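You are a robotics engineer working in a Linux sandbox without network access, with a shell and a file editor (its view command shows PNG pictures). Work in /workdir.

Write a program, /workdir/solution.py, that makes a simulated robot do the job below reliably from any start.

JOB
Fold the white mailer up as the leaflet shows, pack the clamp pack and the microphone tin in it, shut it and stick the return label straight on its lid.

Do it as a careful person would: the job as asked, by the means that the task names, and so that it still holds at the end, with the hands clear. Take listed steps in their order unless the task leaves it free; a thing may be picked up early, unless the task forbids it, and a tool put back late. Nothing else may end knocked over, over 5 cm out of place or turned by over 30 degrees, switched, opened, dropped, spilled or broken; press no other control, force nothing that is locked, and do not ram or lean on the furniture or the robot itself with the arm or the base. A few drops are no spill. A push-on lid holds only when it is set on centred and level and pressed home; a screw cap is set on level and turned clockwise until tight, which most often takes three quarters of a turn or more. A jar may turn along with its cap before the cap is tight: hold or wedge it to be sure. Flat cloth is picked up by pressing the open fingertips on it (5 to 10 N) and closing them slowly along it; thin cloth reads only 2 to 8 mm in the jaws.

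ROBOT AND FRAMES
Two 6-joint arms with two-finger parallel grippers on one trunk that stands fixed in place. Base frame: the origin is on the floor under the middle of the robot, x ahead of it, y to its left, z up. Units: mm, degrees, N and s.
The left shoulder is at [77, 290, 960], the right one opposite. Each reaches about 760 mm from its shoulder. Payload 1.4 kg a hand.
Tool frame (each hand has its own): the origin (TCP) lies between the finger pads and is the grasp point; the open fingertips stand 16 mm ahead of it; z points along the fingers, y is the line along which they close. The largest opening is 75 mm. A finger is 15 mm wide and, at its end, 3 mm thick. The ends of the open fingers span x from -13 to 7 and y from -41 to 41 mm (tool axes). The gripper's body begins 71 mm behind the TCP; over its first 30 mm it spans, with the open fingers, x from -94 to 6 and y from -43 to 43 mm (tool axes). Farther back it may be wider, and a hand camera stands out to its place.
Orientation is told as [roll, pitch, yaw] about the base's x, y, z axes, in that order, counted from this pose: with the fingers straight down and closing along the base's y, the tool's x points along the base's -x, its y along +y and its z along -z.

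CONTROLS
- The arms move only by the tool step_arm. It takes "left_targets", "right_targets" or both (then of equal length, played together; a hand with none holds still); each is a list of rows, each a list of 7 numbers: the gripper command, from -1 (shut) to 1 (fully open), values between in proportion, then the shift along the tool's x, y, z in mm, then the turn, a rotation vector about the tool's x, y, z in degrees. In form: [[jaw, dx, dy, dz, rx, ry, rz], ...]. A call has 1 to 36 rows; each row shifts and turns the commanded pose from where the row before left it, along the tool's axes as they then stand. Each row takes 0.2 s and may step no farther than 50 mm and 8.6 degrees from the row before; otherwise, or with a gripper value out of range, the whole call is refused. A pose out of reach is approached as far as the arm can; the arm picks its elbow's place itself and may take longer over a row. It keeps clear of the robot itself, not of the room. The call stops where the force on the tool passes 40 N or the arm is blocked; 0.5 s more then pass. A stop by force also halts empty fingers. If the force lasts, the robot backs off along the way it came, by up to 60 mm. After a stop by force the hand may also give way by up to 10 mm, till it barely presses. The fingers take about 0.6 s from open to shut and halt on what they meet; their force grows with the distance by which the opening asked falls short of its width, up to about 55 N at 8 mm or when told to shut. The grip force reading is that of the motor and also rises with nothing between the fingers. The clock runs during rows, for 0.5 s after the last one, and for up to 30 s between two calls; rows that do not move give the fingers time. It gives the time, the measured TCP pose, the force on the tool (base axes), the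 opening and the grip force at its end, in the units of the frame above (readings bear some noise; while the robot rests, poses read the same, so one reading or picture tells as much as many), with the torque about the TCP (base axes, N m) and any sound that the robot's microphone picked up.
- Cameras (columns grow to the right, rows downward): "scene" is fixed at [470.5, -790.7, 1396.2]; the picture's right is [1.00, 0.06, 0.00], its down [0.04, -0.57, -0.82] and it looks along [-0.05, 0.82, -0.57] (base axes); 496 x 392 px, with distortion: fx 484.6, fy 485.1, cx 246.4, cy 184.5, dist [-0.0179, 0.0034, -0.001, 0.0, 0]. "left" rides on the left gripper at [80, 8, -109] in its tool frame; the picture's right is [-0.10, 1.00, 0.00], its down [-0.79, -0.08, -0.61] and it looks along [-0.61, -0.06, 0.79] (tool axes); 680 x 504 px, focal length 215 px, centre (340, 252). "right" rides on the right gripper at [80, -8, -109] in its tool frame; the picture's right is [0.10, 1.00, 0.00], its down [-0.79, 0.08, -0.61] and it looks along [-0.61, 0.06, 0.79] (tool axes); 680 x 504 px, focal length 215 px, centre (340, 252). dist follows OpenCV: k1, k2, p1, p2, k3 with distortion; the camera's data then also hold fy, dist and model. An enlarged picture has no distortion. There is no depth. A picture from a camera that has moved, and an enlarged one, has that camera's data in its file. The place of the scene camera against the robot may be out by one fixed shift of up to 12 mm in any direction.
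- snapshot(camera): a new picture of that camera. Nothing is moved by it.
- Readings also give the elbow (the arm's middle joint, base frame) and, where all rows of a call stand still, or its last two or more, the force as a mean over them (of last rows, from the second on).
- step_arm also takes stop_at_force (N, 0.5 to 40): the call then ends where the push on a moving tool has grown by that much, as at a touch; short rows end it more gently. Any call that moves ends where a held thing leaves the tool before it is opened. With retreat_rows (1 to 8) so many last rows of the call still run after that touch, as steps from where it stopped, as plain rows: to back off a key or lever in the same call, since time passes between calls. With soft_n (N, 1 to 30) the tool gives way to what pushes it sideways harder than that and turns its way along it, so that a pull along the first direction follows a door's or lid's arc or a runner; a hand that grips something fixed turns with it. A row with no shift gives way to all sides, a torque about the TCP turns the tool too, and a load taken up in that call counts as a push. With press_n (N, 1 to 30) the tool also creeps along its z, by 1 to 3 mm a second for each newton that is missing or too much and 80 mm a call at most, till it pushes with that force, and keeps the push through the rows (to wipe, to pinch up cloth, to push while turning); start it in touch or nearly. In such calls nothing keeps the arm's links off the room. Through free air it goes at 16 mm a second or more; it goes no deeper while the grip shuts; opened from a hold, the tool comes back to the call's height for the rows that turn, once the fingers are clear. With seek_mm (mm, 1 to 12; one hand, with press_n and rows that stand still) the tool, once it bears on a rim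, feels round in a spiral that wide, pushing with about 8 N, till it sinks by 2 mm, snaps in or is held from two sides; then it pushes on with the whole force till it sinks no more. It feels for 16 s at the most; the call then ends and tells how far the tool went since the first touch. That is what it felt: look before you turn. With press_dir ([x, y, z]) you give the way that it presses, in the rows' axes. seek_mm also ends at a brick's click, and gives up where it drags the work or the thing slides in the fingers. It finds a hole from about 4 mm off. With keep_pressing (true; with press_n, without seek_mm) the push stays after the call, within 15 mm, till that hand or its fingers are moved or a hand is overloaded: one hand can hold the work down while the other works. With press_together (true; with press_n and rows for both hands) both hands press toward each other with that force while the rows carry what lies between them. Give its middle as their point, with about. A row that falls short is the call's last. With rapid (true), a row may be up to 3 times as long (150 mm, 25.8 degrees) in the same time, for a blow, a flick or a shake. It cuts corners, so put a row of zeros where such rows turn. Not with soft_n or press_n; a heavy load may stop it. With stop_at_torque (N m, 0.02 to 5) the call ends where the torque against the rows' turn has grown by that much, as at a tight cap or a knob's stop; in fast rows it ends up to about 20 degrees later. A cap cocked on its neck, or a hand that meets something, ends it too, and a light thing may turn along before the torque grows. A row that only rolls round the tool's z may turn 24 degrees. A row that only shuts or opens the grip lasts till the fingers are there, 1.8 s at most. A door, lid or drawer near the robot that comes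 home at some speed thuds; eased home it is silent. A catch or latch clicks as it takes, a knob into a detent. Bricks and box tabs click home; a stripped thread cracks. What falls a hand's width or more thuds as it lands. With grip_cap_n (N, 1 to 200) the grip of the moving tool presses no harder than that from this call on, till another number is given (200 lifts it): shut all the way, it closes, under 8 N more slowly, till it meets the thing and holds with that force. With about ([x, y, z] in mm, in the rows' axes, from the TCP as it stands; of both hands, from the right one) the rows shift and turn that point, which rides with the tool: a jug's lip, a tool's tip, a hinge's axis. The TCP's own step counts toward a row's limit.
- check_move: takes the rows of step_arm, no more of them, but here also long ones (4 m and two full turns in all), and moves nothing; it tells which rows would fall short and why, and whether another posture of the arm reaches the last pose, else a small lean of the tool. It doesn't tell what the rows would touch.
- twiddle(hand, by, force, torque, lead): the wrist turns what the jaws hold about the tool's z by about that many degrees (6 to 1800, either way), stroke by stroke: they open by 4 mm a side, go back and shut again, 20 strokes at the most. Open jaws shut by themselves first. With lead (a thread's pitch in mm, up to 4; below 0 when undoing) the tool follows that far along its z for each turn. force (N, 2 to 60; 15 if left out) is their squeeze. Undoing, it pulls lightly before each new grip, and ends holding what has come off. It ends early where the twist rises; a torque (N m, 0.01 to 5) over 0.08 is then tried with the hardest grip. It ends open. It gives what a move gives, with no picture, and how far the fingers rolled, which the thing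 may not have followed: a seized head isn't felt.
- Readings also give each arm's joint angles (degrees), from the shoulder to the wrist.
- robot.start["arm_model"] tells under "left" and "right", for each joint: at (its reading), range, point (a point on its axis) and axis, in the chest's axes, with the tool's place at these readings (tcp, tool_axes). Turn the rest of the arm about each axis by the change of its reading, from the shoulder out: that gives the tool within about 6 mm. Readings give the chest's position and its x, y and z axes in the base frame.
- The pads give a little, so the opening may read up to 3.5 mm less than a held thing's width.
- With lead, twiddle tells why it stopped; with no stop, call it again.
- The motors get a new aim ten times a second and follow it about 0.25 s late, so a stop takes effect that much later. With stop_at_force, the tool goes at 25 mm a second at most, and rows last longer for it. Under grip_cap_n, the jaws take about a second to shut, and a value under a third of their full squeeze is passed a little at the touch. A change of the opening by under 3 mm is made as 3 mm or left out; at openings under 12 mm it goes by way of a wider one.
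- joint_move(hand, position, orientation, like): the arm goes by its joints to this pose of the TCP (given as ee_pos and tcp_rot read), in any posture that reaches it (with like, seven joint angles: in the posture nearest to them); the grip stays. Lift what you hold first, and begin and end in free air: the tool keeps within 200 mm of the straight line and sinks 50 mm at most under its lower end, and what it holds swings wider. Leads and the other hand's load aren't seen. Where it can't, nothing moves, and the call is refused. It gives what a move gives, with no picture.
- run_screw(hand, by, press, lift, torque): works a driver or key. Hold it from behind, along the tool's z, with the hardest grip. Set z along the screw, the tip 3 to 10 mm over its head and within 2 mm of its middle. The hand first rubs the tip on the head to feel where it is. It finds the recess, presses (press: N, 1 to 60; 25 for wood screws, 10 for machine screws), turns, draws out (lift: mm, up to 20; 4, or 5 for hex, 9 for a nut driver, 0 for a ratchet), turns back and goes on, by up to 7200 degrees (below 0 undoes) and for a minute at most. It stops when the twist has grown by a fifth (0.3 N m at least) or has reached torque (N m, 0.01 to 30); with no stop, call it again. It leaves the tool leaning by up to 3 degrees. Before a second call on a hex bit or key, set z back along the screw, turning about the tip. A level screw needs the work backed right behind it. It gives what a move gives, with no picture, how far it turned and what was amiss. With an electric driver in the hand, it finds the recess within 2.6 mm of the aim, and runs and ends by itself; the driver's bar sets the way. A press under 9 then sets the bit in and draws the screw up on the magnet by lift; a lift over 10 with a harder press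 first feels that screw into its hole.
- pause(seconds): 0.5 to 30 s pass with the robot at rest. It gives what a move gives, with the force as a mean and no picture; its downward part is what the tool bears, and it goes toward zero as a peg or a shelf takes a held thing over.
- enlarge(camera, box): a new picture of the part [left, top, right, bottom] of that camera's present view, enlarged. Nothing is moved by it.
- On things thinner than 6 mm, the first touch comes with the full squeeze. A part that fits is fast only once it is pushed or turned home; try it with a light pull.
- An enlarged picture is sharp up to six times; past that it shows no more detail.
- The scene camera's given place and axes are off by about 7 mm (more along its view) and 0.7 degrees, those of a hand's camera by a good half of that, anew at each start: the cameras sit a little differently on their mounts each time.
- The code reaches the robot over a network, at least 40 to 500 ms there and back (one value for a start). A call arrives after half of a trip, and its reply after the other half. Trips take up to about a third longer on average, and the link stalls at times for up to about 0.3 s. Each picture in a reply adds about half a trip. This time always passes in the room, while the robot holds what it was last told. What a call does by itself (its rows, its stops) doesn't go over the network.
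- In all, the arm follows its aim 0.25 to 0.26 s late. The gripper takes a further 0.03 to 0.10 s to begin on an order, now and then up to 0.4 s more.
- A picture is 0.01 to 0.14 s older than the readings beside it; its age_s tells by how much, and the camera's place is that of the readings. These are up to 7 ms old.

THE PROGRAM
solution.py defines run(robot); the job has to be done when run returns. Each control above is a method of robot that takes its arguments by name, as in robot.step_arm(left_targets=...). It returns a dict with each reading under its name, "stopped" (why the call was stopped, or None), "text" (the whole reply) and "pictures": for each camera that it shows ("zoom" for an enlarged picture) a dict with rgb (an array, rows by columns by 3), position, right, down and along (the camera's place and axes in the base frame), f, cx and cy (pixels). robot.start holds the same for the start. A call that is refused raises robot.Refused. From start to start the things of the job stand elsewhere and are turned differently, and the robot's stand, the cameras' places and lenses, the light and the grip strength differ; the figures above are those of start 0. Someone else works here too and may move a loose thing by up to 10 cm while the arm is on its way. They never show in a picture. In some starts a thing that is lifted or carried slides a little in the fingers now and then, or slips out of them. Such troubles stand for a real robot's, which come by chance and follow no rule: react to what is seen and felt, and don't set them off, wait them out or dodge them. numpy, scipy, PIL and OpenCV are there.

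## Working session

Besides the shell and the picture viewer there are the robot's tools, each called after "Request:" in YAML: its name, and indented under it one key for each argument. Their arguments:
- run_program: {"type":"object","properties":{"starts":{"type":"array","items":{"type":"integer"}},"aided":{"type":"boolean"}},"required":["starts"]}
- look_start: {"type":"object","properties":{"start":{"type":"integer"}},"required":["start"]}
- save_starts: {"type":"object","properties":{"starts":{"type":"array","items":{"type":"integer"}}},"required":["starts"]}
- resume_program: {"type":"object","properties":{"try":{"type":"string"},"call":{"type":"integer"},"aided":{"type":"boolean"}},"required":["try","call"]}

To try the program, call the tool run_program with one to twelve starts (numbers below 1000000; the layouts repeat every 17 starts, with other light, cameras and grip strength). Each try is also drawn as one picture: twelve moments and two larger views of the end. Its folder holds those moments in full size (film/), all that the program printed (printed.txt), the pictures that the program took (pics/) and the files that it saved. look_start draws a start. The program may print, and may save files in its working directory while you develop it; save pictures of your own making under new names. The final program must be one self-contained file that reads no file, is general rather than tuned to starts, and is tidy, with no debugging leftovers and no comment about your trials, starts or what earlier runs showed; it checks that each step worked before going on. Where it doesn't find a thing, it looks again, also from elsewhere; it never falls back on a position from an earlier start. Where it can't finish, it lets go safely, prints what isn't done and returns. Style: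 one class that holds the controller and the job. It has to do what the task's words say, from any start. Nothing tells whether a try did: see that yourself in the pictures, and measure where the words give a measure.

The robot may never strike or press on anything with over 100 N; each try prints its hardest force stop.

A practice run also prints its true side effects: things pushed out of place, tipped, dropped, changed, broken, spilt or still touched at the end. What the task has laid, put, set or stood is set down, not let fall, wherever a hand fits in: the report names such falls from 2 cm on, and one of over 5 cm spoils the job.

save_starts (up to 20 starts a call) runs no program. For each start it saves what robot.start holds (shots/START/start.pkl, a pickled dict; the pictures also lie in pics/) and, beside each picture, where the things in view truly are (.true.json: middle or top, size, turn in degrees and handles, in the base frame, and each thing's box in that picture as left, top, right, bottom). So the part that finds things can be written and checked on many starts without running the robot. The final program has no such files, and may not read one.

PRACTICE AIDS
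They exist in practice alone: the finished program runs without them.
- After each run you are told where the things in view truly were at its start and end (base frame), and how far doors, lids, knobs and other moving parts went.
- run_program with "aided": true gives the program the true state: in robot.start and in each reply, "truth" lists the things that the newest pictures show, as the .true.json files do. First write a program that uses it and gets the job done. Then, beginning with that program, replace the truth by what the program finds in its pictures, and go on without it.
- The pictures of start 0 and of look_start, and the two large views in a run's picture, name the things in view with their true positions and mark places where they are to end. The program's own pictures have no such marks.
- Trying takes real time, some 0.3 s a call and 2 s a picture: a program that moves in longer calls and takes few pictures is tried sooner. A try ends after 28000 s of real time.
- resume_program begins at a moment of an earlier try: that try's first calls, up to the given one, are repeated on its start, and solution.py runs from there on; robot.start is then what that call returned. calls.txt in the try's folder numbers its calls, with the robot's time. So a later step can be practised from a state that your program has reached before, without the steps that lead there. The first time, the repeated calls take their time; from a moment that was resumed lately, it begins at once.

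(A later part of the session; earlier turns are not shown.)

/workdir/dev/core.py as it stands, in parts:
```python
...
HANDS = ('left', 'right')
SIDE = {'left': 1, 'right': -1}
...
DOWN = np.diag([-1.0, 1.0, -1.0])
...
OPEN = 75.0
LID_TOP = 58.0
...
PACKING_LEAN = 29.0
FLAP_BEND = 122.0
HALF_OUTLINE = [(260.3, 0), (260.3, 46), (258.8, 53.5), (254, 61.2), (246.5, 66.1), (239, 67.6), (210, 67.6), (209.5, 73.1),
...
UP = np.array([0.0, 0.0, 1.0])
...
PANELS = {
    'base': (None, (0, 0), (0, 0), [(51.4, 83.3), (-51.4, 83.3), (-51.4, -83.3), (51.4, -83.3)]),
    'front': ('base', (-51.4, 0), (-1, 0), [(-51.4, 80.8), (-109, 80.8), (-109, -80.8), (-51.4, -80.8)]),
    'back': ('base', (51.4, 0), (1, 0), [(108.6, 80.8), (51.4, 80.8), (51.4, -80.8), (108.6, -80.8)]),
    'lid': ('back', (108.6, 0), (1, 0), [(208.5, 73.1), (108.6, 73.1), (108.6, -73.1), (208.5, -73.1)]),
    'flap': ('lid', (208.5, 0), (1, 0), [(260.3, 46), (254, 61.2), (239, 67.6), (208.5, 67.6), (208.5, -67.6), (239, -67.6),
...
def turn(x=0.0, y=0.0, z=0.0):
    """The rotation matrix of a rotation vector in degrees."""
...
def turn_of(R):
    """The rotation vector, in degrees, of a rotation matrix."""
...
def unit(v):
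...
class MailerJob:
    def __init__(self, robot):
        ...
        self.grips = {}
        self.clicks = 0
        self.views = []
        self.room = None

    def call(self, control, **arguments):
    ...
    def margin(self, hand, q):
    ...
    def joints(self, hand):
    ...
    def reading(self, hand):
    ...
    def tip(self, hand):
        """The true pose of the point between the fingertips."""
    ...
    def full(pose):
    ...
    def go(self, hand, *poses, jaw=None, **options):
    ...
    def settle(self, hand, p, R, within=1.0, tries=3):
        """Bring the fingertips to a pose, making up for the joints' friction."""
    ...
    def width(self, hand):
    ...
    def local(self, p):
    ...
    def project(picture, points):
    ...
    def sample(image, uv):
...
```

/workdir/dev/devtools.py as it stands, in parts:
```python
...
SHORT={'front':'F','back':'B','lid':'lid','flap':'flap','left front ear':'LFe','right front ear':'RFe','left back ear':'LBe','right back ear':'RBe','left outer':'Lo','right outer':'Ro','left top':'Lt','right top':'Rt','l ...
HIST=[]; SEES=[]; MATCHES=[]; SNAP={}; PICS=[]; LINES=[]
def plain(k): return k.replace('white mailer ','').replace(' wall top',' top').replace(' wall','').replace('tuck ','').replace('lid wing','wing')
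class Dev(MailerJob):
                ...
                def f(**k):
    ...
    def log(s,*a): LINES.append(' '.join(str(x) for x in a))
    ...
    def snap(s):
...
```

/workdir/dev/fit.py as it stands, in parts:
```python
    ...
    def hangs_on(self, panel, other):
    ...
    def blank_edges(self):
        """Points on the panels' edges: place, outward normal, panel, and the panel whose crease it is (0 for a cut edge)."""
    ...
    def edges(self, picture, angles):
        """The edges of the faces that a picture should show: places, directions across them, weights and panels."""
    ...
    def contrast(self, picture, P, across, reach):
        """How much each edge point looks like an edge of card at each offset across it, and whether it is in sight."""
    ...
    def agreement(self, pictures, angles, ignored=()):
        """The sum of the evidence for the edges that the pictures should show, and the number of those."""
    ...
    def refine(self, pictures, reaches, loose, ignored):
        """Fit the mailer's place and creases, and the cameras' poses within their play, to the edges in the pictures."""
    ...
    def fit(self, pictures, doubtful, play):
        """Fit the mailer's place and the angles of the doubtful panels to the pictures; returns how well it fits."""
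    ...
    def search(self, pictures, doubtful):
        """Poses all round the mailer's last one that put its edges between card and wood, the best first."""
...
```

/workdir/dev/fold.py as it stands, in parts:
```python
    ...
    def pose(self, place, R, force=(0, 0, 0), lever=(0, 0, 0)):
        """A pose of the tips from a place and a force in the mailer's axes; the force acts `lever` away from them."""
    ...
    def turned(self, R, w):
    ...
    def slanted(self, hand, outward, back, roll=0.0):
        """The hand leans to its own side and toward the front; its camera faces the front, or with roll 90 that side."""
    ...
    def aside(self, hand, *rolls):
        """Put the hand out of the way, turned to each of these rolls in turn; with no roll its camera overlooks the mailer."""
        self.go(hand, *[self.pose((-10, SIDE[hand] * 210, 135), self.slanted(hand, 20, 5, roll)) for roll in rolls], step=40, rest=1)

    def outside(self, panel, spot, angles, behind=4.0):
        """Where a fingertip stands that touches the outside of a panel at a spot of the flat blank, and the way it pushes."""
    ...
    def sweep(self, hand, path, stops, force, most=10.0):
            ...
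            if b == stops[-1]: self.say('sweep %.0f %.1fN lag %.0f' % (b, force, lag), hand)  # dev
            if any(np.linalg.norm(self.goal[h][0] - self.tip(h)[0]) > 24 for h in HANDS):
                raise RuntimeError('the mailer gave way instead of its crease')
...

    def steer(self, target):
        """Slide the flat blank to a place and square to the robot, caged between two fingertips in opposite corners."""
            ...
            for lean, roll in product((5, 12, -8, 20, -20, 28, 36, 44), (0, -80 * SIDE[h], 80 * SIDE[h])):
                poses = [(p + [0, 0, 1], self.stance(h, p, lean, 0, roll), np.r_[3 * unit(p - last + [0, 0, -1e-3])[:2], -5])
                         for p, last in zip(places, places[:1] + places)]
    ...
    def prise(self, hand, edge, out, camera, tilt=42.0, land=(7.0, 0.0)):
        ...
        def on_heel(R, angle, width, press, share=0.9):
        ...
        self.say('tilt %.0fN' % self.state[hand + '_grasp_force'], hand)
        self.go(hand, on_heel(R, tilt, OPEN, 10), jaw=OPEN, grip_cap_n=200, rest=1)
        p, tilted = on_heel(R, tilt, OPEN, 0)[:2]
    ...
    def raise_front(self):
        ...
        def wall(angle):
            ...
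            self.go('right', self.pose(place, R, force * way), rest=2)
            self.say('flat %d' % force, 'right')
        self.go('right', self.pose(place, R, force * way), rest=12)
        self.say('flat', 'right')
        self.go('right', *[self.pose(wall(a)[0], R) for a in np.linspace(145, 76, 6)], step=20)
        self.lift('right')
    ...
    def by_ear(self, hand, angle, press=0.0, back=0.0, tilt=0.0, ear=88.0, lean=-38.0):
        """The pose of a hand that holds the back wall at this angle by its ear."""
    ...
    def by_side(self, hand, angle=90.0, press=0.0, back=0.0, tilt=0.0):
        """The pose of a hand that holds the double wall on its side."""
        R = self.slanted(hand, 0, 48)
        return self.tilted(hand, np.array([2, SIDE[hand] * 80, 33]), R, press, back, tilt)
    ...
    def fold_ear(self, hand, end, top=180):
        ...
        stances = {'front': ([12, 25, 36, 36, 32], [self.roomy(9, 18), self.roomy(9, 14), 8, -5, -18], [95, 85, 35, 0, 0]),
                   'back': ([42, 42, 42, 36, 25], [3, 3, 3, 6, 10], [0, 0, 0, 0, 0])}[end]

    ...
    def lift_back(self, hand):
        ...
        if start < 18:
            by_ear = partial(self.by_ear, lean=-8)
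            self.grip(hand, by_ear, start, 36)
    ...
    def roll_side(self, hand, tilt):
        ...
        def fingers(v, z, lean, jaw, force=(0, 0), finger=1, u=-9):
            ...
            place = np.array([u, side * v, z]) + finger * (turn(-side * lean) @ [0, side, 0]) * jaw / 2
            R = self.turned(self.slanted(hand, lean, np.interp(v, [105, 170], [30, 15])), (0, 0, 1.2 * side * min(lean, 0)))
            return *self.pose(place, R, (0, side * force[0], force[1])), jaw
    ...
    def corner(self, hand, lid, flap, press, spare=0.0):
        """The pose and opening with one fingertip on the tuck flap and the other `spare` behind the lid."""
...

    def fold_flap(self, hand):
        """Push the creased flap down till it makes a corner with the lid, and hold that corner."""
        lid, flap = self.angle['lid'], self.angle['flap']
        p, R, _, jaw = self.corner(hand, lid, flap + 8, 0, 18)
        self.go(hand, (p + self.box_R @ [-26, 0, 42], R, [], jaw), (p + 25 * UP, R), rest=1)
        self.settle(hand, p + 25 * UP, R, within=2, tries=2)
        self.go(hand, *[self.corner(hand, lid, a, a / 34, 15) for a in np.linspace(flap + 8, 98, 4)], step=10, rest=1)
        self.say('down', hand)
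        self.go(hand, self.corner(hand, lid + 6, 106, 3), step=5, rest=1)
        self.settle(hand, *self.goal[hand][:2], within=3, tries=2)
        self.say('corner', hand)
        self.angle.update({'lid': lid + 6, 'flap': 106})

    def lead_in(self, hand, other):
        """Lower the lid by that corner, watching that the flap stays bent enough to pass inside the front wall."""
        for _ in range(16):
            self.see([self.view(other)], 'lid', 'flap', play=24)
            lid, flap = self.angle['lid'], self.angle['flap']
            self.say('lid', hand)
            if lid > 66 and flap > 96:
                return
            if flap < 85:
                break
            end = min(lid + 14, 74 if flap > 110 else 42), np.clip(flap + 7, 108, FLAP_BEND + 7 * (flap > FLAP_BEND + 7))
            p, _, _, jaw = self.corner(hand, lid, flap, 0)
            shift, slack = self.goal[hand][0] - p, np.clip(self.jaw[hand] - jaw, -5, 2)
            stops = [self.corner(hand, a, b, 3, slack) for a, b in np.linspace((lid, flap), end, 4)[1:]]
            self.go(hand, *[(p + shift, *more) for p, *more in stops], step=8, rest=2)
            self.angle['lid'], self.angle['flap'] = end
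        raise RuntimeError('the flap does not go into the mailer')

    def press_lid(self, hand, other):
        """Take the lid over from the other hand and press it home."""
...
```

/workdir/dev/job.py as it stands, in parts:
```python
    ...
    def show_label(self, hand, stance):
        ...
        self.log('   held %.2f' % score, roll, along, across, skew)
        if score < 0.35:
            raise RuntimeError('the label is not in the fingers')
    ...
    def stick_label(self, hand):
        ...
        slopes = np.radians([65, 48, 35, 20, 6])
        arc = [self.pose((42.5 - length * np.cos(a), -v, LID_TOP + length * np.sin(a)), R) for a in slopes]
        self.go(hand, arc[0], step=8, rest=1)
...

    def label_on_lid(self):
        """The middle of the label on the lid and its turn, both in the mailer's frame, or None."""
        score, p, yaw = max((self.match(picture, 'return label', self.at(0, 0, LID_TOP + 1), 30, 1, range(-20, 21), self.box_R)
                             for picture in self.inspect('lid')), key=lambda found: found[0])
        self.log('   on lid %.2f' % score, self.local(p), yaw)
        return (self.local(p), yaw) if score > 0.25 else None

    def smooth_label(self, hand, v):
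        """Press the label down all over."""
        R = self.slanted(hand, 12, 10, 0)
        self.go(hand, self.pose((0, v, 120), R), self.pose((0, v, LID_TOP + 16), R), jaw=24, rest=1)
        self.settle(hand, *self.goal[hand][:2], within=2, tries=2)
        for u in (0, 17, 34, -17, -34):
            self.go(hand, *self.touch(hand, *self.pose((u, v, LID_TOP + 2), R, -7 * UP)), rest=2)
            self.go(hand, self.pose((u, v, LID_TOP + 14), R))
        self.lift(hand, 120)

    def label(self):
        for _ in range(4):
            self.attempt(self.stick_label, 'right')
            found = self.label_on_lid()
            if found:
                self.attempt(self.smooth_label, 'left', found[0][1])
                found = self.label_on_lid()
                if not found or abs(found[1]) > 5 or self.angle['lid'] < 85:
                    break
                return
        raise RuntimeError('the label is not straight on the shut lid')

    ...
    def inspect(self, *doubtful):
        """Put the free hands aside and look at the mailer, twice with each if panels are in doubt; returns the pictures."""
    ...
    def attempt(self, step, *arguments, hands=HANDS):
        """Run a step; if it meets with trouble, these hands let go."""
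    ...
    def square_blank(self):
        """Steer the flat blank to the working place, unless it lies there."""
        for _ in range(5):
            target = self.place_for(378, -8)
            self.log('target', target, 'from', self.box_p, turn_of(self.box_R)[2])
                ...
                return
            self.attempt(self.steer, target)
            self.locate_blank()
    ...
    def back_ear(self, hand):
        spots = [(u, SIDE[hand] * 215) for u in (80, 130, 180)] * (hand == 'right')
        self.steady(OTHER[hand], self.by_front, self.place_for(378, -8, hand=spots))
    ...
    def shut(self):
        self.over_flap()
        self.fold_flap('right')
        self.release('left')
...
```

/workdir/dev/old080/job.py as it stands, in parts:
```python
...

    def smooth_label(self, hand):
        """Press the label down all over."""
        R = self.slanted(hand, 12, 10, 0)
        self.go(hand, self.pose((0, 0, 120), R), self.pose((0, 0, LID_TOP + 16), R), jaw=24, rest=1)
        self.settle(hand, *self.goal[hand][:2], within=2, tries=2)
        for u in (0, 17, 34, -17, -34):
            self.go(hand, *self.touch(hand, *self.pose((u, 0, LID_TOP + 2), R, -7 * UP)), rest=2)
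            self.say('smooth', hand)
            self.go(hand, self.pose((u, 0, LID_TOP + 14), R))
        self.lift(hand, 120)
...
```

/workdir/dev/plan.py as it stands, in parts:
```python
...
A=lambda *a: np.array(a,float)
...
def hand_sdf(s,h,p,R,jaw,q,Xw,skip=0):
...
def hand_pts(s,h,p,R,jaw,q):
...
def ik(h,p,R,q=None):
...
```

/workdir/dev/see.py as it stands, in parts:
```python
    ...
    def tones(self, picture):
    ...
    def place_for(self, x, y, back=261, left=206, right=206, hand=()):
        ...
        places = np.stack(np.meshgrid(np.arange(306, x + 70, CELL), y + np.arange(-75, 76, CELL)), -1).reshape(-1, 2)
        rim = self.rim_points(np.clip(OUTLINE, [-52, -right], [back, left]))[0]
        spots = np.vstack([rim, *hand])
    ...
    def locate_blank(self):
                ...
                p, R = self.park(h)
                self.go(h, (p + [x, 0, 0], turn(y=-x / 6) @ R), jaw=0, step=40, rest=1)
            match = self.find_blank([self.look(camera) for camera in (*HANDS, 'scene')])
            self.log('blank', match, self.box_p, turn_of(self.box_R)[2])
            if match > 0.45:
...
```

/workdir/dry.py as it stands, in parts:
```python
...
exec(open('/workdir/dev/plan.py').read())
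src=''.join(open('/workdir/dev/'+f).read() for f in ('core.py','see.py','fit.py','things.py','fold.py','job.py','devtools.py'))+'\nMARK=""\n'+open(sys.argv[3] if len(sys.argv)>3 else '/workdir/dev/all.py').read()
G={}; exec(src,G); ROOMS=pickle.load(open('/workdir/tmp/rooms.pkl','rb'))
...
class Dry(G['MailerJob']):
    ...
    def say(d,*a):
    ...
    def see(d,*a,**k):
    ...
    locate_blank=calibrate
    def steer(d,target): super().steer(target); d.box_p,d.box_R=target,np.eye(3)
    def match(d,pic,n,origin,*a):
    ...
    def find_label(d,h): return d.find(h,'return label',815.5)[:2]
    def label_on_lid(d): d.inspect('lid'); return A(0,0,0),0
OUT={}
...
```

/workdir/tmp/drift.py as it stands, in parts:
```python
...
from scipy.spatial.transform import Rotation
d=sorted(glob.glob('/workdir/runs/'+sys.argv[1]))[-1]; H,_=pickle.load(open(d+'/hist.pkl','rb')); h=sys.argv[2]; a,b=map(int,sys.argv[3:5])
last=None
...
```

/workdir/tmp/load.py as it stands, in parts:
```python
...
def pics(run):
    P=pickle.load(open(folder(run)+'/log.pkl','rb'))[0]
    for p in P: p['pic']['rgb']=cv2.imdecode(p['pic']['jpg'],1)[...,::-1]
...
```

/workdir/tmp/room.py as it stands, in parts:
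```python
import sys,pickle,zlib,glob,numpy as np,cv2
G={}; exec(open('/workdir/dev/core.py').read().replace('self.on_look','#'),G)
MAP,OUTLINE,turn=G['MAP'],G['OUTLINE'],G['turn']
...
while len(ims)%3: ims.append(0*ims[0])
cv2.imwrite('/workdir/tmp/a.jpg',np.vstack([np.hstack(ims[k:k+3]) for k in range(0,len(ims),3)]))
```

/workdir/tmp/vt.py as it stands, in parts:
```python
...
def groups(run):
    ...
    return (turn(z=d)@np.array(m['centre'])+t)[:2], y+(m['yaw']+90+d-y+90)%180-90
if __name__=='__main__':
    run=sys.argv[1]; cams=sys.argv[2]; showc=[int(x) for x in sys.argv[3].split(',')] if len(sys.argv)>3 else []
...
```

```bash
cd /workdir && cp -r dev dev083 && python3 - <<'E'
from ed import *
sub('dev/core.py',"""        self.clicks = 0
""","""        self.clicks = 0
        self.adrift = set()
""")
sub('dev/core.py',"""            row = re.search(r'row (\\d+)', stop)
            done = index[min(int(row.group(1)), len(index)) - 1] if row else 0
            for h in HANDS if self.state['stopped'] else rows:
                self.command[h], self.goal[h] = self.reading(h), self.full(self.tip(h))
                self.jaw[h] = aims[done].get(h, still[h])[2]
            short = re.search(r'short by ([\\d.]+) mm and ([\\d.]+) degrees', stop)
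            if short and max(map(float, short.groups())) < 7:
                done += 1
            elif 'left the tool' not in stop:
                raise RuntimeError(stop)
            aims = [{**still, **aim} for aim in aims[done:]]
        self.goal = goals
""","""            row = re.search(r'row (\\d+)', stop)
            done = index[min(int(row.group(1)), len(index)) - 1] if row else 0
            short = re.search(r'short by ([\\d.]+) mm and ([\\d.]+) degrees', stop)
            near = not self.state['stopped'] and short and float(short.group(1)) < 12 and float(short.group(2)) < 7
            for h in HANDS if self.state['stopped'] else rows:
                self.command[h], self.goal[h] = aims[done][h][:2] if near else self.reading(h), self.full(self.tip(h))
                self.jaw[h] = aims[done].get(h, still[h])[2]
                self.adrift.add(h)
            if not near and 'left the tool' not in stop:
                raise RuntimeError(stop)
            aims = [{**still, **aim} for aim in aims[done + bool(near):]]
        self.goal = goals

    def anchor(self, hand):
        \"\"\"After a stop the commanded pose is known only roughly; in free air, set it outright.\"\"\"
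        if hand in self.adrift:
            p, R = self.command[hand]
            with suppress(RuntimeError):
                self.state = self.call('joint_move', hand=hand, position=p.tolist(), like=list(self.state[hand + '_joint angles']),
                                       orientation=Rotation.from_matrix(R @ DOWN).as_euler('xyz', degrees=True).tolist())
                self.adrift.discard(hand)
""")
sub('dev/fold.py',"""for roll in rolls], step=40, rest=1)
""","""for roll in rolls], step=40, rest=1)
        self.anchor(hand)
""")
sub('dev/see.py',"""jaw=0, step=40, rest=1)
""","""jaw=0, step=40, rest=1)
                self.anchor(h)
""")
sub('dev/see.py',"[-52, -right]","[-25, -right]")
# sweep, prise, raise_front
sub('dev/fold.py',"self.tip(h)[0]) > 24 for h in HANDS)","self.tip(h)[0]) > 24 + 8 * (h == hand) for h in HANDS)")
sub('dev/fold.py',"self.go(hand, on_heel(R, tilt, OPEN, 10), jaw=OPEN, grip_cap_n=200, rest=1)",
 "self.go(hand, (*on_heel(R, tilt, OPEN, 8), OPEN), jaw=self.width(hand) + 3, grip_cap_n=200, rest=1)")
sub('dev/fold.py',"""            self.say('flat %d' % force, 'right')
""","""            self.say('flat %d' % force, 'right')
            if np.linalg.norm(self.state['right_ft_force']) > 29:
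                break
""")
sub('dev/fold.py',"'back': ([42, 42, 42, 36, 25]","'back': ([33, 33, 34, 34, 25]")
sub('dev/job.py',"spots = [(u, SIDE[hand] * 215) for u in (80, 130, 180)] * (hand == 'right')","spots = [(u, -220) for u in (80, 130, 180)] * (hand == 'right')")
# steering
sub('dev/fold.py',"def steer(self, target):","def steer(self, target, press):")
sub('dev/fold.py',"np.r_[3 * unit(p - last + [0, 0, -1e-3])[:2], -5])","press * np.r_[0.55 * unit(p - last + [0, 0, -1e-3])[:2], -1])")
sub('dev/job.py',"""        for _ in range(5):
            target = self.place_for(378, -8)""","""        for press in (6, 7, 9, 11, 7, 11):
            target = self.place_for(378, -8)""")
sub('dev/job.py',"self.attempt(self.steer, target)","self.attempt(self.steer, target, press)")
sub('dry.py',"def steer(d,target): super().steer(target)","def steer(d,target,press): super().steer(target,press)")
E
cat > tmp/p12.py <<'E'
exec(open('/workdir/dev/plan.py').read())
G={}; exec(''.join(open('/workdir/dev/'+f).read() for f in ('core.py','see.py','fit.py','things.py','fold.py','job.py')),G); J=G['MailerJob']
j=J(Rb); j.box_R=np.eye(3)
def clear(L,R,jl,jr):
    ql=ik('left',*L[:2])[0]; qr=ik('right',*R[:2])[0]
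    P,r,dep=hand_pts(s,'right',*R[:2],jr,qr); f,b,_=hand_sdf(s,'left',*L[:2],jl,ql,P); d=np.minimum(f,b)-r; k=d.argmin()
    return '%.0f(%d)'%(d.min(),k)
for x in (370,388):
  j.box_p=A(x,41,740)
  for hl in (40,48,56):
    L=j.pose((2,80,33),j.slanted('left',0,hl)); o=[]
    for wl,tw in ((30,1.2),(24,1.2),(18,1.2),(30,2),(24,2)):
        R=j.pose((-9,-72,25),j.turned(j.slanted('right',-8,wl),(0,0,tw*8))); o.append(clear(L,R,9,33))
    print(x,hl,o)
# first and second grips of the back ear
for x in (352,365,375,385):
  j.box_p=A(x,-8,740); print(x,[(l,a,'%.0f'%j.margin('right',ik('right',*j.by_ear('right',a,back=b,lean=l)[:2])[0])) for l,a,b in ((-8,0,0),(-8,0,45),(-2,0,0),(-38,27,0),(-38,85,0))])
E
python3 tmp/p12.py
```

```text
370 40 ['-16(147)', '-9(147)', '6(147)', '-10(147)', '-7(147)']
370 48 ['-2(147)', '12(147)', '25(146)', '2(147)', '12(147)']
370 56 ['19(147)', '32(146)', '43(147)', '22(147)', '33(146)']
388 40 ['-12(147)', '-6(147)', '8(147)', '-6(147)', '-4(147)']
388 48 ['1(147)', '15(147)', '28(146)', '6(147)', '16(147)']
388 56 ['22(147)', '35(146)', '44(150)', '26(147)', '36(146)']
352 [(-8, 0, '21'), (-8, 0, '13'), (-2, 0, '32'), (-38, 27, '17'), (-38, 85, '36')]
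365 [(-8, 0, '17'), (-8, 0, '8'), (-2, 0, '29'), (-38, 27, '14'), (-38, 85, '38')]
375 [(-8, 0, '14'), (-8, 0, '4'), (-2, 0, '27'), (-38, 27, '10'), (-38, 85, '40')]
385 [(-8, 0, '9'), (-8, 0, '0'), (-2, 0, '24'), (-38, 27, '5'), (-38, 85, '42')]
```

```bash
cd /workdir && python3 - <<'E'
from ed import *
sub('dev/fold.py',"R = self.slanted(hand, 0, 48)","R = self.slanted(hand, 0, 53)")
sub('dev/fold.py',"1.2 * side * min(lean, 0)","1.5 * side * min(lean, 0)")
sub('dev/fold.py',"partial(self.by_ear, lean=-8)","partial(self.by_ear, lean=np.interp(self.box_p[0], [350, 385], [-8, 0]))")
sub('dev/core.py',"FLAP_BEND = 122.0","FLAP_BEND = 114.0")
fn('dev/fold.py','fold_flap','''    def fold_flap(self, hand):
        """Push the creased flap down till it makes a corner with the lid, and hold that corner."""
        lid, flap = self.angle['lid'], self.angle['flap']
        p, R, _, jaw = self.corner(hand, lid, flap + 8, 0, 18)
        self.go(hand, (p + self.box_R @ [-26, 0, 42], R, [], jaw), (p + 25 * UP, R), rest=1)
        self.settle(hand, p + 25 * UP, R, within=2, tries=2)
        self.go(hand, *[self.corner(hand, lid, a, a / 34, 15) for a in np.linspace(flap + 8, 96, 4)], step=10, rest=1)
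        self.say('down', hand)
        self.go(hand, self.corner(hand, lid + 10, 99, 3), step=5, rest=1)
        self.say('corner', hand)
        self.angle.update({'lid': lid + 8, 'flap': 106})
''')
fn('dev/fold.py','lead_in','''    def lead_in(self, hand, other):
        """Lower the lid by that corner, watching that the flap stays just bent enough to pass inside the front wall."""
        place = self.box_p
        for _ in range(22):
            self.see([self.view(other)], 'lid', 'flap', play=21)
            lid, flap = self.angle['lid'], self.angle['flap']
            self.say('lid', hand)
            if lid > 66 and flap > 96:
                return
            if flap < 80 or np.linalg.norm(self.box_p - place) > 25:
                break
            more = 9 * (flap < 128 and (lid < 40 or flap > 109))
            bend = np.clip(FLAP_BEND - 6 * (lid < 30) - flap, -12, 6)
            shift = self.goal[hand][0] - self.corner(hand, lid, FLAP_BEND, 0)[0] + 0.6 * bend * self.box_R @ turn(y=-lid) @ -UP
            p, *rest = self.corner(hand, lid + more, FLAP_BEND, 3)
            self.go(hand, (p + shift, *rest), step=6, rest=2)
            self.angle.update({'lid': lid + more, 'flap': flap + bend})
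        raise RuntimeError('the flap does not go into the mailer')
''')
fn('dev/job.py','label_on_lid','''    def label_on_lid(self):
        """The turn of the label on the lid, told by the strokes of its print; None if the lid is bare."""
        pictures = self.inspect('lid')[1::2]
        grid = np.stack(np.meshgrid(np.arange(-40, 43, 0.4), np.arange(-52, 52, 0.4), LID_TOP + 0.5, indexing='ij'), -1)[:, :, 0]
        ink = strokes = 0
        for picture in pictures:
            level = np.nan_to_num(self.sample(self.tones(picture)[0][..., 1], self.project(picture, grid @ self.box_R.T + self.box_p)))
            along, across = np.gradient(level / np.median(level))
            ink += np.mean(np.hypot(along, across) > 0.04) / len(pictures)
            strokes += np.sum((along + 1j * across) ** 4)
        self.log('   on lid %.3f' % ink, np.angle(strokes, deg=True) / 4)
        return np.angle(strokes, deg=True) / 4 if ink > 0.02 else None
''')
sub('dev/job.py',"def smooth_label(self, hand, v):","def smooth_label(self, hand):")
sub('dev/job.py',"self.pose((0, v, 120), R), self.pose((0, v, LID_TOP + 16), R), jaw=24","self.pose((0, 0, 120), R), self.pose((0, 0, LID_TOP + 16), R), jaw=24")
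sub('dev/job.py',"self.pose((u, v, LID_TOP + 2), R, -7 * UP)","self.pose((u, 0, LID_TOP + 2), R, -7 * UP)")
sub('dev/job.py',"self.pose((u, v, LID_TOP + 14), R)","self.pose((u, 0, LID_TOP + 14), R)")
fn('dev/job.py','label','''    def label(self):
        for _ in range(4):
            self.attempt(self.stick_label, 'right')
            if self.label_on_lid() is not None:
                self.attempt(self.smooth_label, 'left')
                skew = self.label_on_lid()
                if skew is None or abs(skew) > 6 or self.angle['lid'] < 84:
                    break
                return
        raise RuntimeError('the label is not straight on the shut lid')
''')
sub('dev/job.py',"if score < 0.35:","if score < 0.27:")
sub('dev/job.py',"(42.5 - length * np.cos(a)","(45 - length * np.cos(a)")
sub('dry.py',"d.inspect('lid'); return A(0,0,0),0","d.inspect('lid'); return 0")
E
cat > tmp/off.py <<'E'
# offline helpers for logs since 081
import sys,glob
exec(''.join(open('/workdir/dev/'+f).read() for f in ('core.py','see.py','fit.py','things.py','fold.py','job.py','devtools.py'))+'\nMARK=""\n')
def load(run):
    P,white,SE,MA=pickle.load(open('/workdir/runs/'+run+'/log.pkl','rb')); s=MailerJob.__new__(MailerJob); s.white=white; s.rim=s.blank_edges()
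    s.carries=np.array([[s.hangs_on(b,a) for b in PANELS] for a in PANELS]); s.log=print; return s,P,SE,MA
def pic(s,p):
    d=dict(p['pic']); d['rgb']=np.ascontiguousarray(cv2.imdecode(d['jpg'],1)[...,::-1]); s.look_at=lambda *a:d; s.angle=dict(p['ang']); s.box_p,s.box_R=p['box']; return s.view(d['camera'])
def draw(s,p):
    im=(255*(p['rgb'][...,::-1]/255.)**0.8).astype(np.uint8).copy(); P,ac,w,k=s.edges(p,s.angle)
    if len(P):
        _,e,sight=s.contrast(p,P,ac,1.5)
        for uv,m,v in zip(s.project(p,P),e.max(1),sight):
            if abs(uv).max()<3000: cv2.circle(im,tuple(np.int32((uv-0.5)*8)),12,(255,0,0) if v<0.5 else (0,220,0) if m>0.35 else (0,0,255),-1,cv2.LINE_AA,3)
    return im
def sheet(ims,cols=3,w=520):
    ims=[cv2.resize(i,(w,int(w*.75)),interpolation=cv2.INTER_AREA) for i in ims]
    while len(ims)%cols: ims.append(0*ims[0])
    cv2.imwrite('/workdir/tmp/a.jpg',np.vstack([np.hstack(ims[k:k+cols]) for k in range(0,len(ims),cols)]))
def truth(P,idx):
    T={}
    for i in idx: T.update({plain(t['name']):t for t in P[i]['truth'] or []})
    g=P[idx[0]]; d,t=g['gauge']; m=T.get('white mailer')
    return T,(None if m is None else (turn(z=d)@np.array(m['centre'])+t, m['yaw']+90+d))
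E
cat > tmp/t.py <<'E'
exec(open('/workdir/tmp/off.py').read())
s,P,SE,MA=load('083_start126')
for a,b in ((539,546),(579,586),(600,607)):
    ps=[pic(s,p) for p in P if a<=p['call']<=b]; s.box_p,s.box_R=[p for p in P if p['call']>b or p is P[-1]][0]['box']; s.inspect=lambda *a:ps; print(len(ps),s.label_on_lid())
s,P,SE,MA=load('083_start123'); ims=[]
for e in SE:
    c=P[e['pics'][-1]]['call']
    if c in (472,486,528):
        ps=[pic(s,P[i]) for i in e['pics']]; s.box_p,s.box_R=e['box']; s.angle=dict(e['ang']); q=s.fit(ps,e['doubt'],e['play']); T,m=truth(P,e['pics']); print(c,q,s.local(m[0]),s.angle['front'],s.angle['back'],{k:T[k]['now'] for k in SHORT if k in T}); ims+=[draw(s,p) for p in ps]
sheet(ims)
E
python3 tmp/t.py
```

```text
   on lid 0.001 40.955856
4 None
   on lid 0.182 3.490748
4 3.490748
   on lid 0.178 -0.788333
4 -0.788333
472 0.2529636644173641 [ 2.2 -4.9  2. ] 90.57725912750843 91.01478185289267 {'front': 90.0, 'back': 89.5, 'lid': 0.1, 'left front ear': 89.4, 'right front ear': 89.4, 'right back ear': 89.4, 'right outer': 89.5, 'right top': 82.9, 'left inner': 96.7, 'right inner': 96.4, 'right wing': 1.2}
486 0.15318607231370976 [ 2.2 -5.9  1. ] 90.48162161932662 91.68383156243618 {'front': 90.1, 'back': 89.4, 'lid': 1.3, 'left front ear': 89.4, 'right front ear': 89.4, 'right back ear': 89.4, 'right outer': 89.5, 'right top': 82.9, 'left inner': 96.7, 'right inner': 96.4, 'right wing': 1.2}
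528 0.14081675456956294 [  3.  -12.6   1. ] 90.74667189749405 94.18973203432763 {'front': 90.4, 'back': 90.7, 'lid': 1.3, 'left front ear': 89.5, 'right front ear': 89.5, 'right back ear': 89.5, 'right outer': 89.6, 'right top': 82.9, 'left inner': 96.6, 'right inner': 96.3, 'right wing': 1.2}
```

View /workdir/tmp/a.jpg

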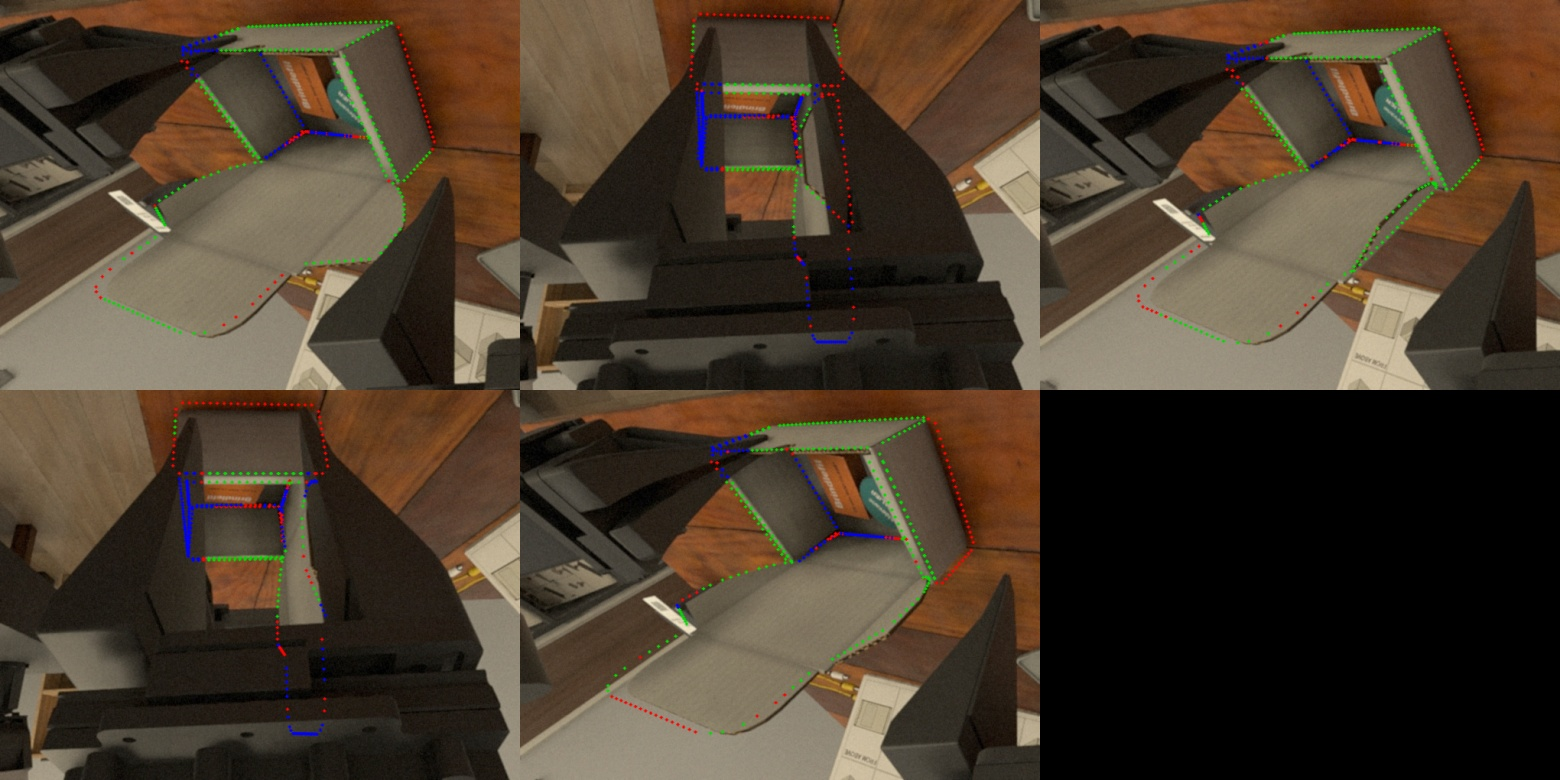

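```bash
cd /workdir && cat > tmp/t.py <<'E'
exec(open('/workdir/tmp/off.py').read())
s,P,SE,MA=load('083_start123'); ims=[]
for e in SE:
    c=P[e['pics'][-1]]['call']
    if c in (472,486,528):
        ps=[pic(s,P[i]) for i in e['pics']]; T,m=truth(P,e['pics']); s.box_p,s.box_R=np.r_[m[0][:2],740],turn(z=(m[1]+90)%180-90); s.angle=dict(e['ang']); s.angle.update({k:T[k]['now'] for k in SHORT if k in T})
        if c==528: s.angle['left wing']=25
        if c==486: s.angle['left wing']=48
        ims+=[draw(s,ps[-1])]; a=s.agreement(ps,s.angle); s.refine(ps,(3,2,2),(),()); b=s.agreement(ps,s.angle); print(c,a[0]/a[1],b[0]/b[1],s.local(m[0]))
        if c==528:
            t=ps[-1]['tones']; ims+=[np.dstack([np.uint8(255*np.clip(x,0,1))]*3) for x in ((t[...,0]+2.2)/2.2,t[...,1],t[...,2])]
            rgb=s.tones(ps[-1])[0]; H,W=rgb.shape[:2]
            for n,(x,y) in dict(wall=(0.79,0.22),wood=(0.88,0.22),finger=(0.92,0.8),inner=(0.48,0.25),lid=(0.5,0.55)).items(): print(n,rgb[int(y*H),int(x*W)]*100)
sheet(ims)
E
python3 tmp/t.py
```

```text
472 -0.017572131818270345 0.028345466756658076 [ 2.3 -2.6  2. ]
486 -0.06157096423940423 -0.025787699700605342 [ 1.9 -3.2  1. ]
528 -0.06176949782901571 -0.0321208896626044 [ 2.  -3.1  1. ]
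wall [26.5 22.  20. ]
wood [37.7 16.7  4.2]
finger [10.   7.9  6. ]
inner [28.5 27.1 25.1]
lid [51.5 50.  47.6]
```

View /workdir/tmp/a.jpg

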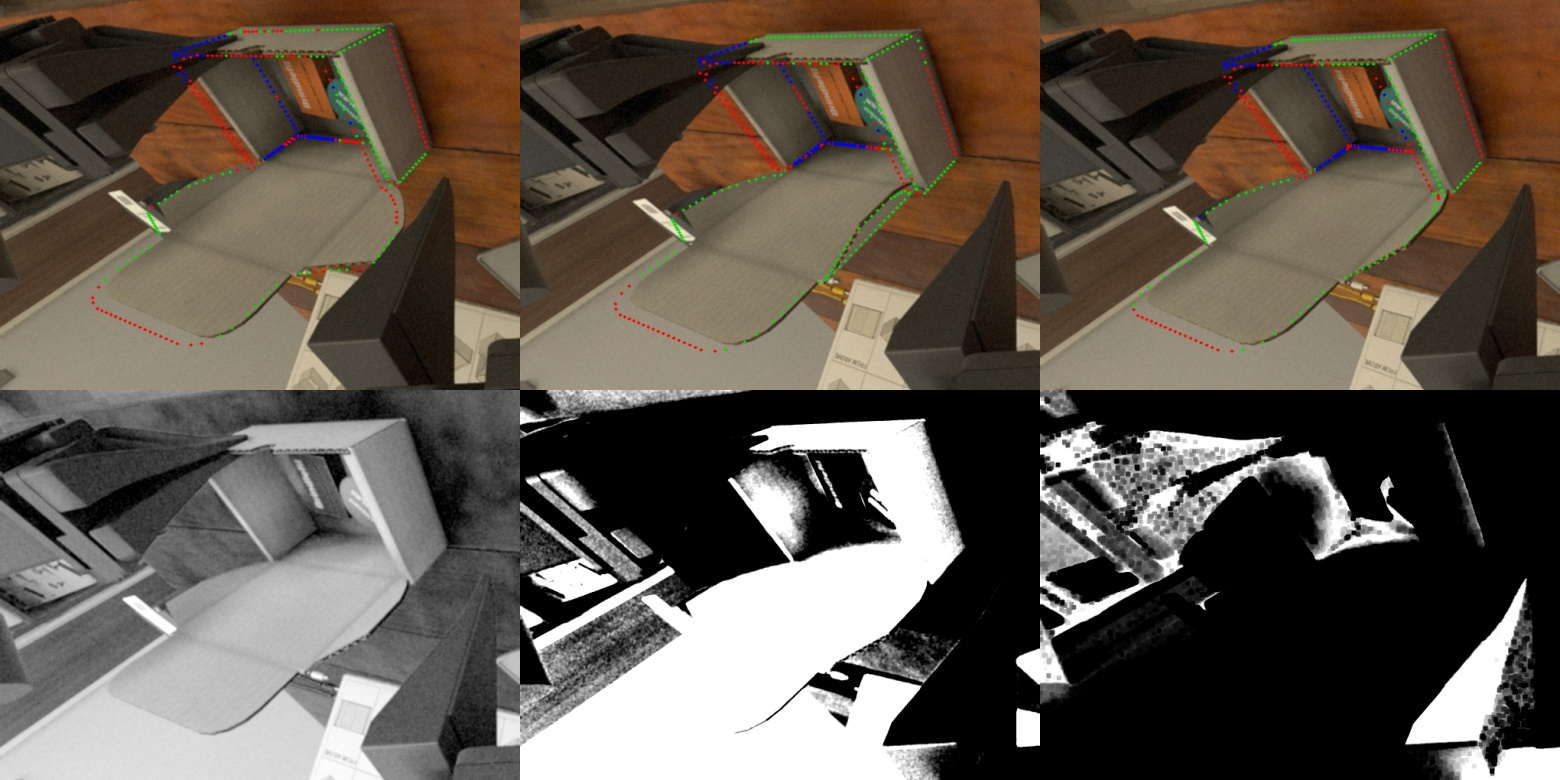

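```bash
cd /workdir && cat > tmp/t.py <<'E'
exec(open('/workdir/tmp/off.py').read())
for run in ('083_start123','083_start119'):
  s,P,SE,MA=load(run); S=pickle.load(open('/workdir/runs/'+run+'/snap.pkl','rb')); ims=[]; print(run)
  for e in SE:
    for i in e['pics']:
      p=P[i]; c=p['call']
      if p['cam']=='left' and 'inspect' in p['tag'] and c>(330 if '123' in run else 380) and c<502:
        j=MailerJob.__new__(MailerJob); j.__dict__.update(pickle.loads(zlib.decompress(S[max(k for k in S if k<c)][0]))); r,R=j.reading('left')
        T,m=truth(P,e['pics']); ps=[pic(s,p)]; s.box_p,s.box_R=np.r_[m[0][:2],740],turn(z=(m[1]+90)%180-90); s.angle=dict(e['ang']); s.angle.update({k:T[k]['now'] for k in SHORT if k in T})
        # free camera, box fixed at truth
        v=ps[0]; p0,R0=v['p'].copy(),v['R'].copy(); b0=s.box_p,s.box_R
        for it in range(6):
            s.refine(ps,(12,8,5,3) if it<3 else (3,2),(),()); M=b0[1]@s.box_R.T; v['p']=b0[0]+M@(v['p']-s.box_p); v['R']=M@v['R']; s.box_p,s.box_R=b0
        a=s.agreement(ps,s.angle)
        print(c,'stale',r+R@j.given_mount['left'][0]-p['pic']['position'],'q',j.joints('left').round(0),'cam err',v['p']-p0,turn_of(v['R']@R0.T),'%.2f'%(a[0]/a[1]))
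E
python3 tmp/t.py
```

```text
083_start123
351 stale [ 0.9  0.2 -0.5] q [ 18.   5. 118.  46.  72. -59.] cam err [ 3.9 -4.   0.2] [-0.4 -0.  -0.6] 0.21
353 stale [-0.1 -0.2 -0.4] q [  9.  12. 112.  47.  72.  10.] cam err [ 2.9 -1.5  2. ] [-0.4 -0.3 -0.7] 0.34
356 stale [-0.3 -0.2 -0.8] q [  8.  18. 105.  49.  72.  10.] cam err [ 1.  -1.7  2.4] [-0.4 -0.5 -0.5] 0.31
374 stale [1.1 0.5 0.1] q [ 21.   7. 117.  43.  73. -52.] cam err [ 1.7 -1.5  1.5] [-0.4 -0.2 -0.3] 0.03
376 stale [-0.1  0.2 -0.4] q [ 11.  12. 113.  44.  71.  17.] cam err [ 0.7 -1.6  2.1] [-0.3 -0.6 -0.5] 0.24
413 stale [ 0.1  0.5 -0.6] q [ -1.  18. 106.  50.  69.   2.] cam err [ 3.4 -1.1  2.5] [-0.6 -0.5 -0.5] 0.28
438 stale [-0.1  0.1 -0. ] q [ -2.  17. 111.  46.  69.   0.] cam err [ 3.1 -1.   2.4] [-0.6 -0.5 -0.4] 0.26
462 stale [-0.1  0.2 -0.4] q [ -3.  17. 112.  46.  69.  -1.] cam err [ 0.3 -1.   2.7] [-0.6 -0.5 -0. ] 0.29
472 stale [-0.2  0.2 -0.5] q [ -3.  17. 111.  47.  69.  -2.] cam err [ 1.9 -1.7  2.9] [-0.6 -0.4 -0.2] 0.26
484 stale [ 1.   0.  -0.3] q [  4.   8. 120.  45.  69. -73.] cam err [ 14.7 -10.3   0.1] [-0.3  0.2 -2.7] -0.01
486 stale [-0.2  0.3 -0.3] q [ -3.  16. 112.  47.  69.  -2.] cam err [ 3.1 -0.5  2.5] [-0.6 -0.4 -0.5] 0.26
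498 stale [ 1.1  0.3 -0.2] q [  4.   7. 120.  45.  69. -73.] cam err [-0.6 -7.6  0.5] [-0.4  0.1 -2. ] -0.02
500 stale [ 0.1  0.1 -0.3] q [ -4.  16. 112.  47.  69.  -2.] cam err [4.9 1.5 2.5] [-0.6 -0.4 -0.9] 0.23
083_start119
397 stale [-0.2 -0.2 -0. ] q [ -3.  16. 110.  50.  70.   2.] cam err [6.8 2.2 1.4] [-0.3 -0.  -1.3] 0.29
417 stale [ 0.2 -0.2  0.2] q [ -4.  14. 111.  49.  70.   2.] cam err [1.5 1.6 1.3] [-0.3 -0.2 -0.3] 0.31
437 stale [-0.8 -0.5  0.2] q [  4.   7. 118.  49.  70. -71.] cam err [1.  0.3 1.6] [-0.2 -0.1  0.3] -0.00
439 stale [ 0.1 -0.2 -0. ] q [ -4.  14. 111.  50.  70.  -0.] cam err [2.2 0.3 1.2] [-0.2 -0.2 -0.5] 0.28
450 stale [-0.8 -0.3  0.4] q [  4.   7. 118.  49.  70. -71.] cam err [4.6 1.4 1. ] [-0.2 -0.1 -0.6] 0.06
452 stale [-0.1 -0.2  0.3] q [ -4.  15. 111.  50.  70.   0.] cam err [3.9 1.  1.7] [-0.  -0.1 -1. ] 0.29
456 stale [-0.3  0.1  0.3] q [ -4.  15. 111.  50.  70.   1.] cam err [4.1 2.2 1.7] [-0.2 -0.1 -1. ] 0.32
```

```bash
cd /workdir && cat > tmp/bench.py <<'E'
# bench.py 'runs glob' 'old=>new;;old=>new' ... : refit the logged views with variants of the code
import os; os.environ['OMP_NUM_THREADS']=os.environ['OPENBLAS_NUM_THREADS']='1'
import sys,glob,multiprocessing as mp
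base=open('/workdir/tmp/off.py').read()
src=''.join(open('/workdir/dev/'+f).read() for f in ('core.py','see.py','fit.py','things.py','fold.py','job.py','devtools.py'))+'\nMARK=""\n'
def one(a):
    run,var=a; t=src
    for r in filter(None,var.split(';;')):
        o,n=r.split('=>'); assert o in t,o; t=t.replace(o,n)
    G={}; exec(t,G); exec(base.split('\n',3)[3],G); G['cv2'].setNumThreads(1); np=G['np']
    s,P,SE,MA=G['load'](run); out=[]
    for k,e in enumerate(SE):
        if e['pics'][-1]>=len(P) or P[e['pics'][0]]['gauge'] is None: continue
        T,m=G['truth'](P,e['pics'])
        if m is None or m[0][2]<700 or (e['ang']['back']<60 and k%3): continue
        if np.linalg.norm(m[0][:2]-e['box'][0][:2])>20: continue
        ps=[G['pic'](s,P[i]) for i in e['pics']]; s.box_p,s.box_R=e['box']; s.angle=dict(e['ang']); q=s.fit(ps,e['doubt'],e.get('play',180))
        d=s.local(m[0]); out.append((run,P[e['pics'][-1]]['call'],e['ang']['back']>60,q,d[0],d[1],(m[1]-G['turn_of'](s.box_R)[2]+90)%180-90,[(G['SHORT'][k],round(s.angle[k]),round(T[k]['now'])) for k in e['doubt'] if k in T]))
    return out
if __name__=='__main__':
    import numpy as np
    runs=[os.path.basename(d) for g in sys.argv[1].split(',') for d in sorted(glob.glob('/workdir/runs/'+g))]
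    for var in sys.argv[2:]:
        with mp.Pool(2) as p: R=sum(p.map(one,[(r,var) for r in runs],1),[])
        print('VAR',var[:100])
        for up in (0,1):
            X=np.array([r[3:7] for r in R if r[2]==up]); A=[abs(a-b) for r in R if r[2]==up for _,a,b in r[7]]
            print('  up' if up else '  flat',len(X),'q %.2f p10 %.2f'%(X[:,0].mean(),np.percentile(X[:,0],10)),'rms',np.sqrt((X[:,1:]**2).mean(0)).round(2),'max',np.abs(X[:,1:]).max(0).round(1),'ang med %.1f >8: %d/%d'%(np.median(A),sum(a>8 for a in A),len(A)))
        if os.environ.get('V'):
            for r in R:
                if max(abs(r[4]),abs(r[5]))>4.5 or any(abs(a-b)>8 for _,a,b in r[7]): print('   ',r[0],r[1],'%.2f %.0f %.0f %.0f'%r[3:7],r[7])
E
time python3 tmp/bench.py '083*,082_start102' '' '([1] * 3 + [0.25] * 3)=>([2.5] * 3 + [0.6] * 3)'
```

```text
VAR 
  flat 48 q 0.45 p10 0.40 rms [1.79 1.24 0.4 ] max [4.2 3.  1.1] ang med 0.0 >8: 0/22
  up 168 q 0.27 p10 0.16 rms [1.98 2.63 0.63] max [17.3 13.1  3.3] ang med 2.0 >8: 24/116
VAR ([1] * 3 + [0.25] * 3)=>([2.5] * 3 + [0.6] * 3)
  flat 48 q 0.45 p10 0.40 rms [1.38 1.48 0.4 ] max [3.5 3.4 1. ] ang med 0.0 >8: 0/22
  up 168 q 0.28 p10 0.16 rms [1.96 2.52 0.58] max [14.8  6.4  3.1] ang med 1.0 >8: 26/116
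real	2m29.185s
user	4m27.780s
sys	0m0.684s
```

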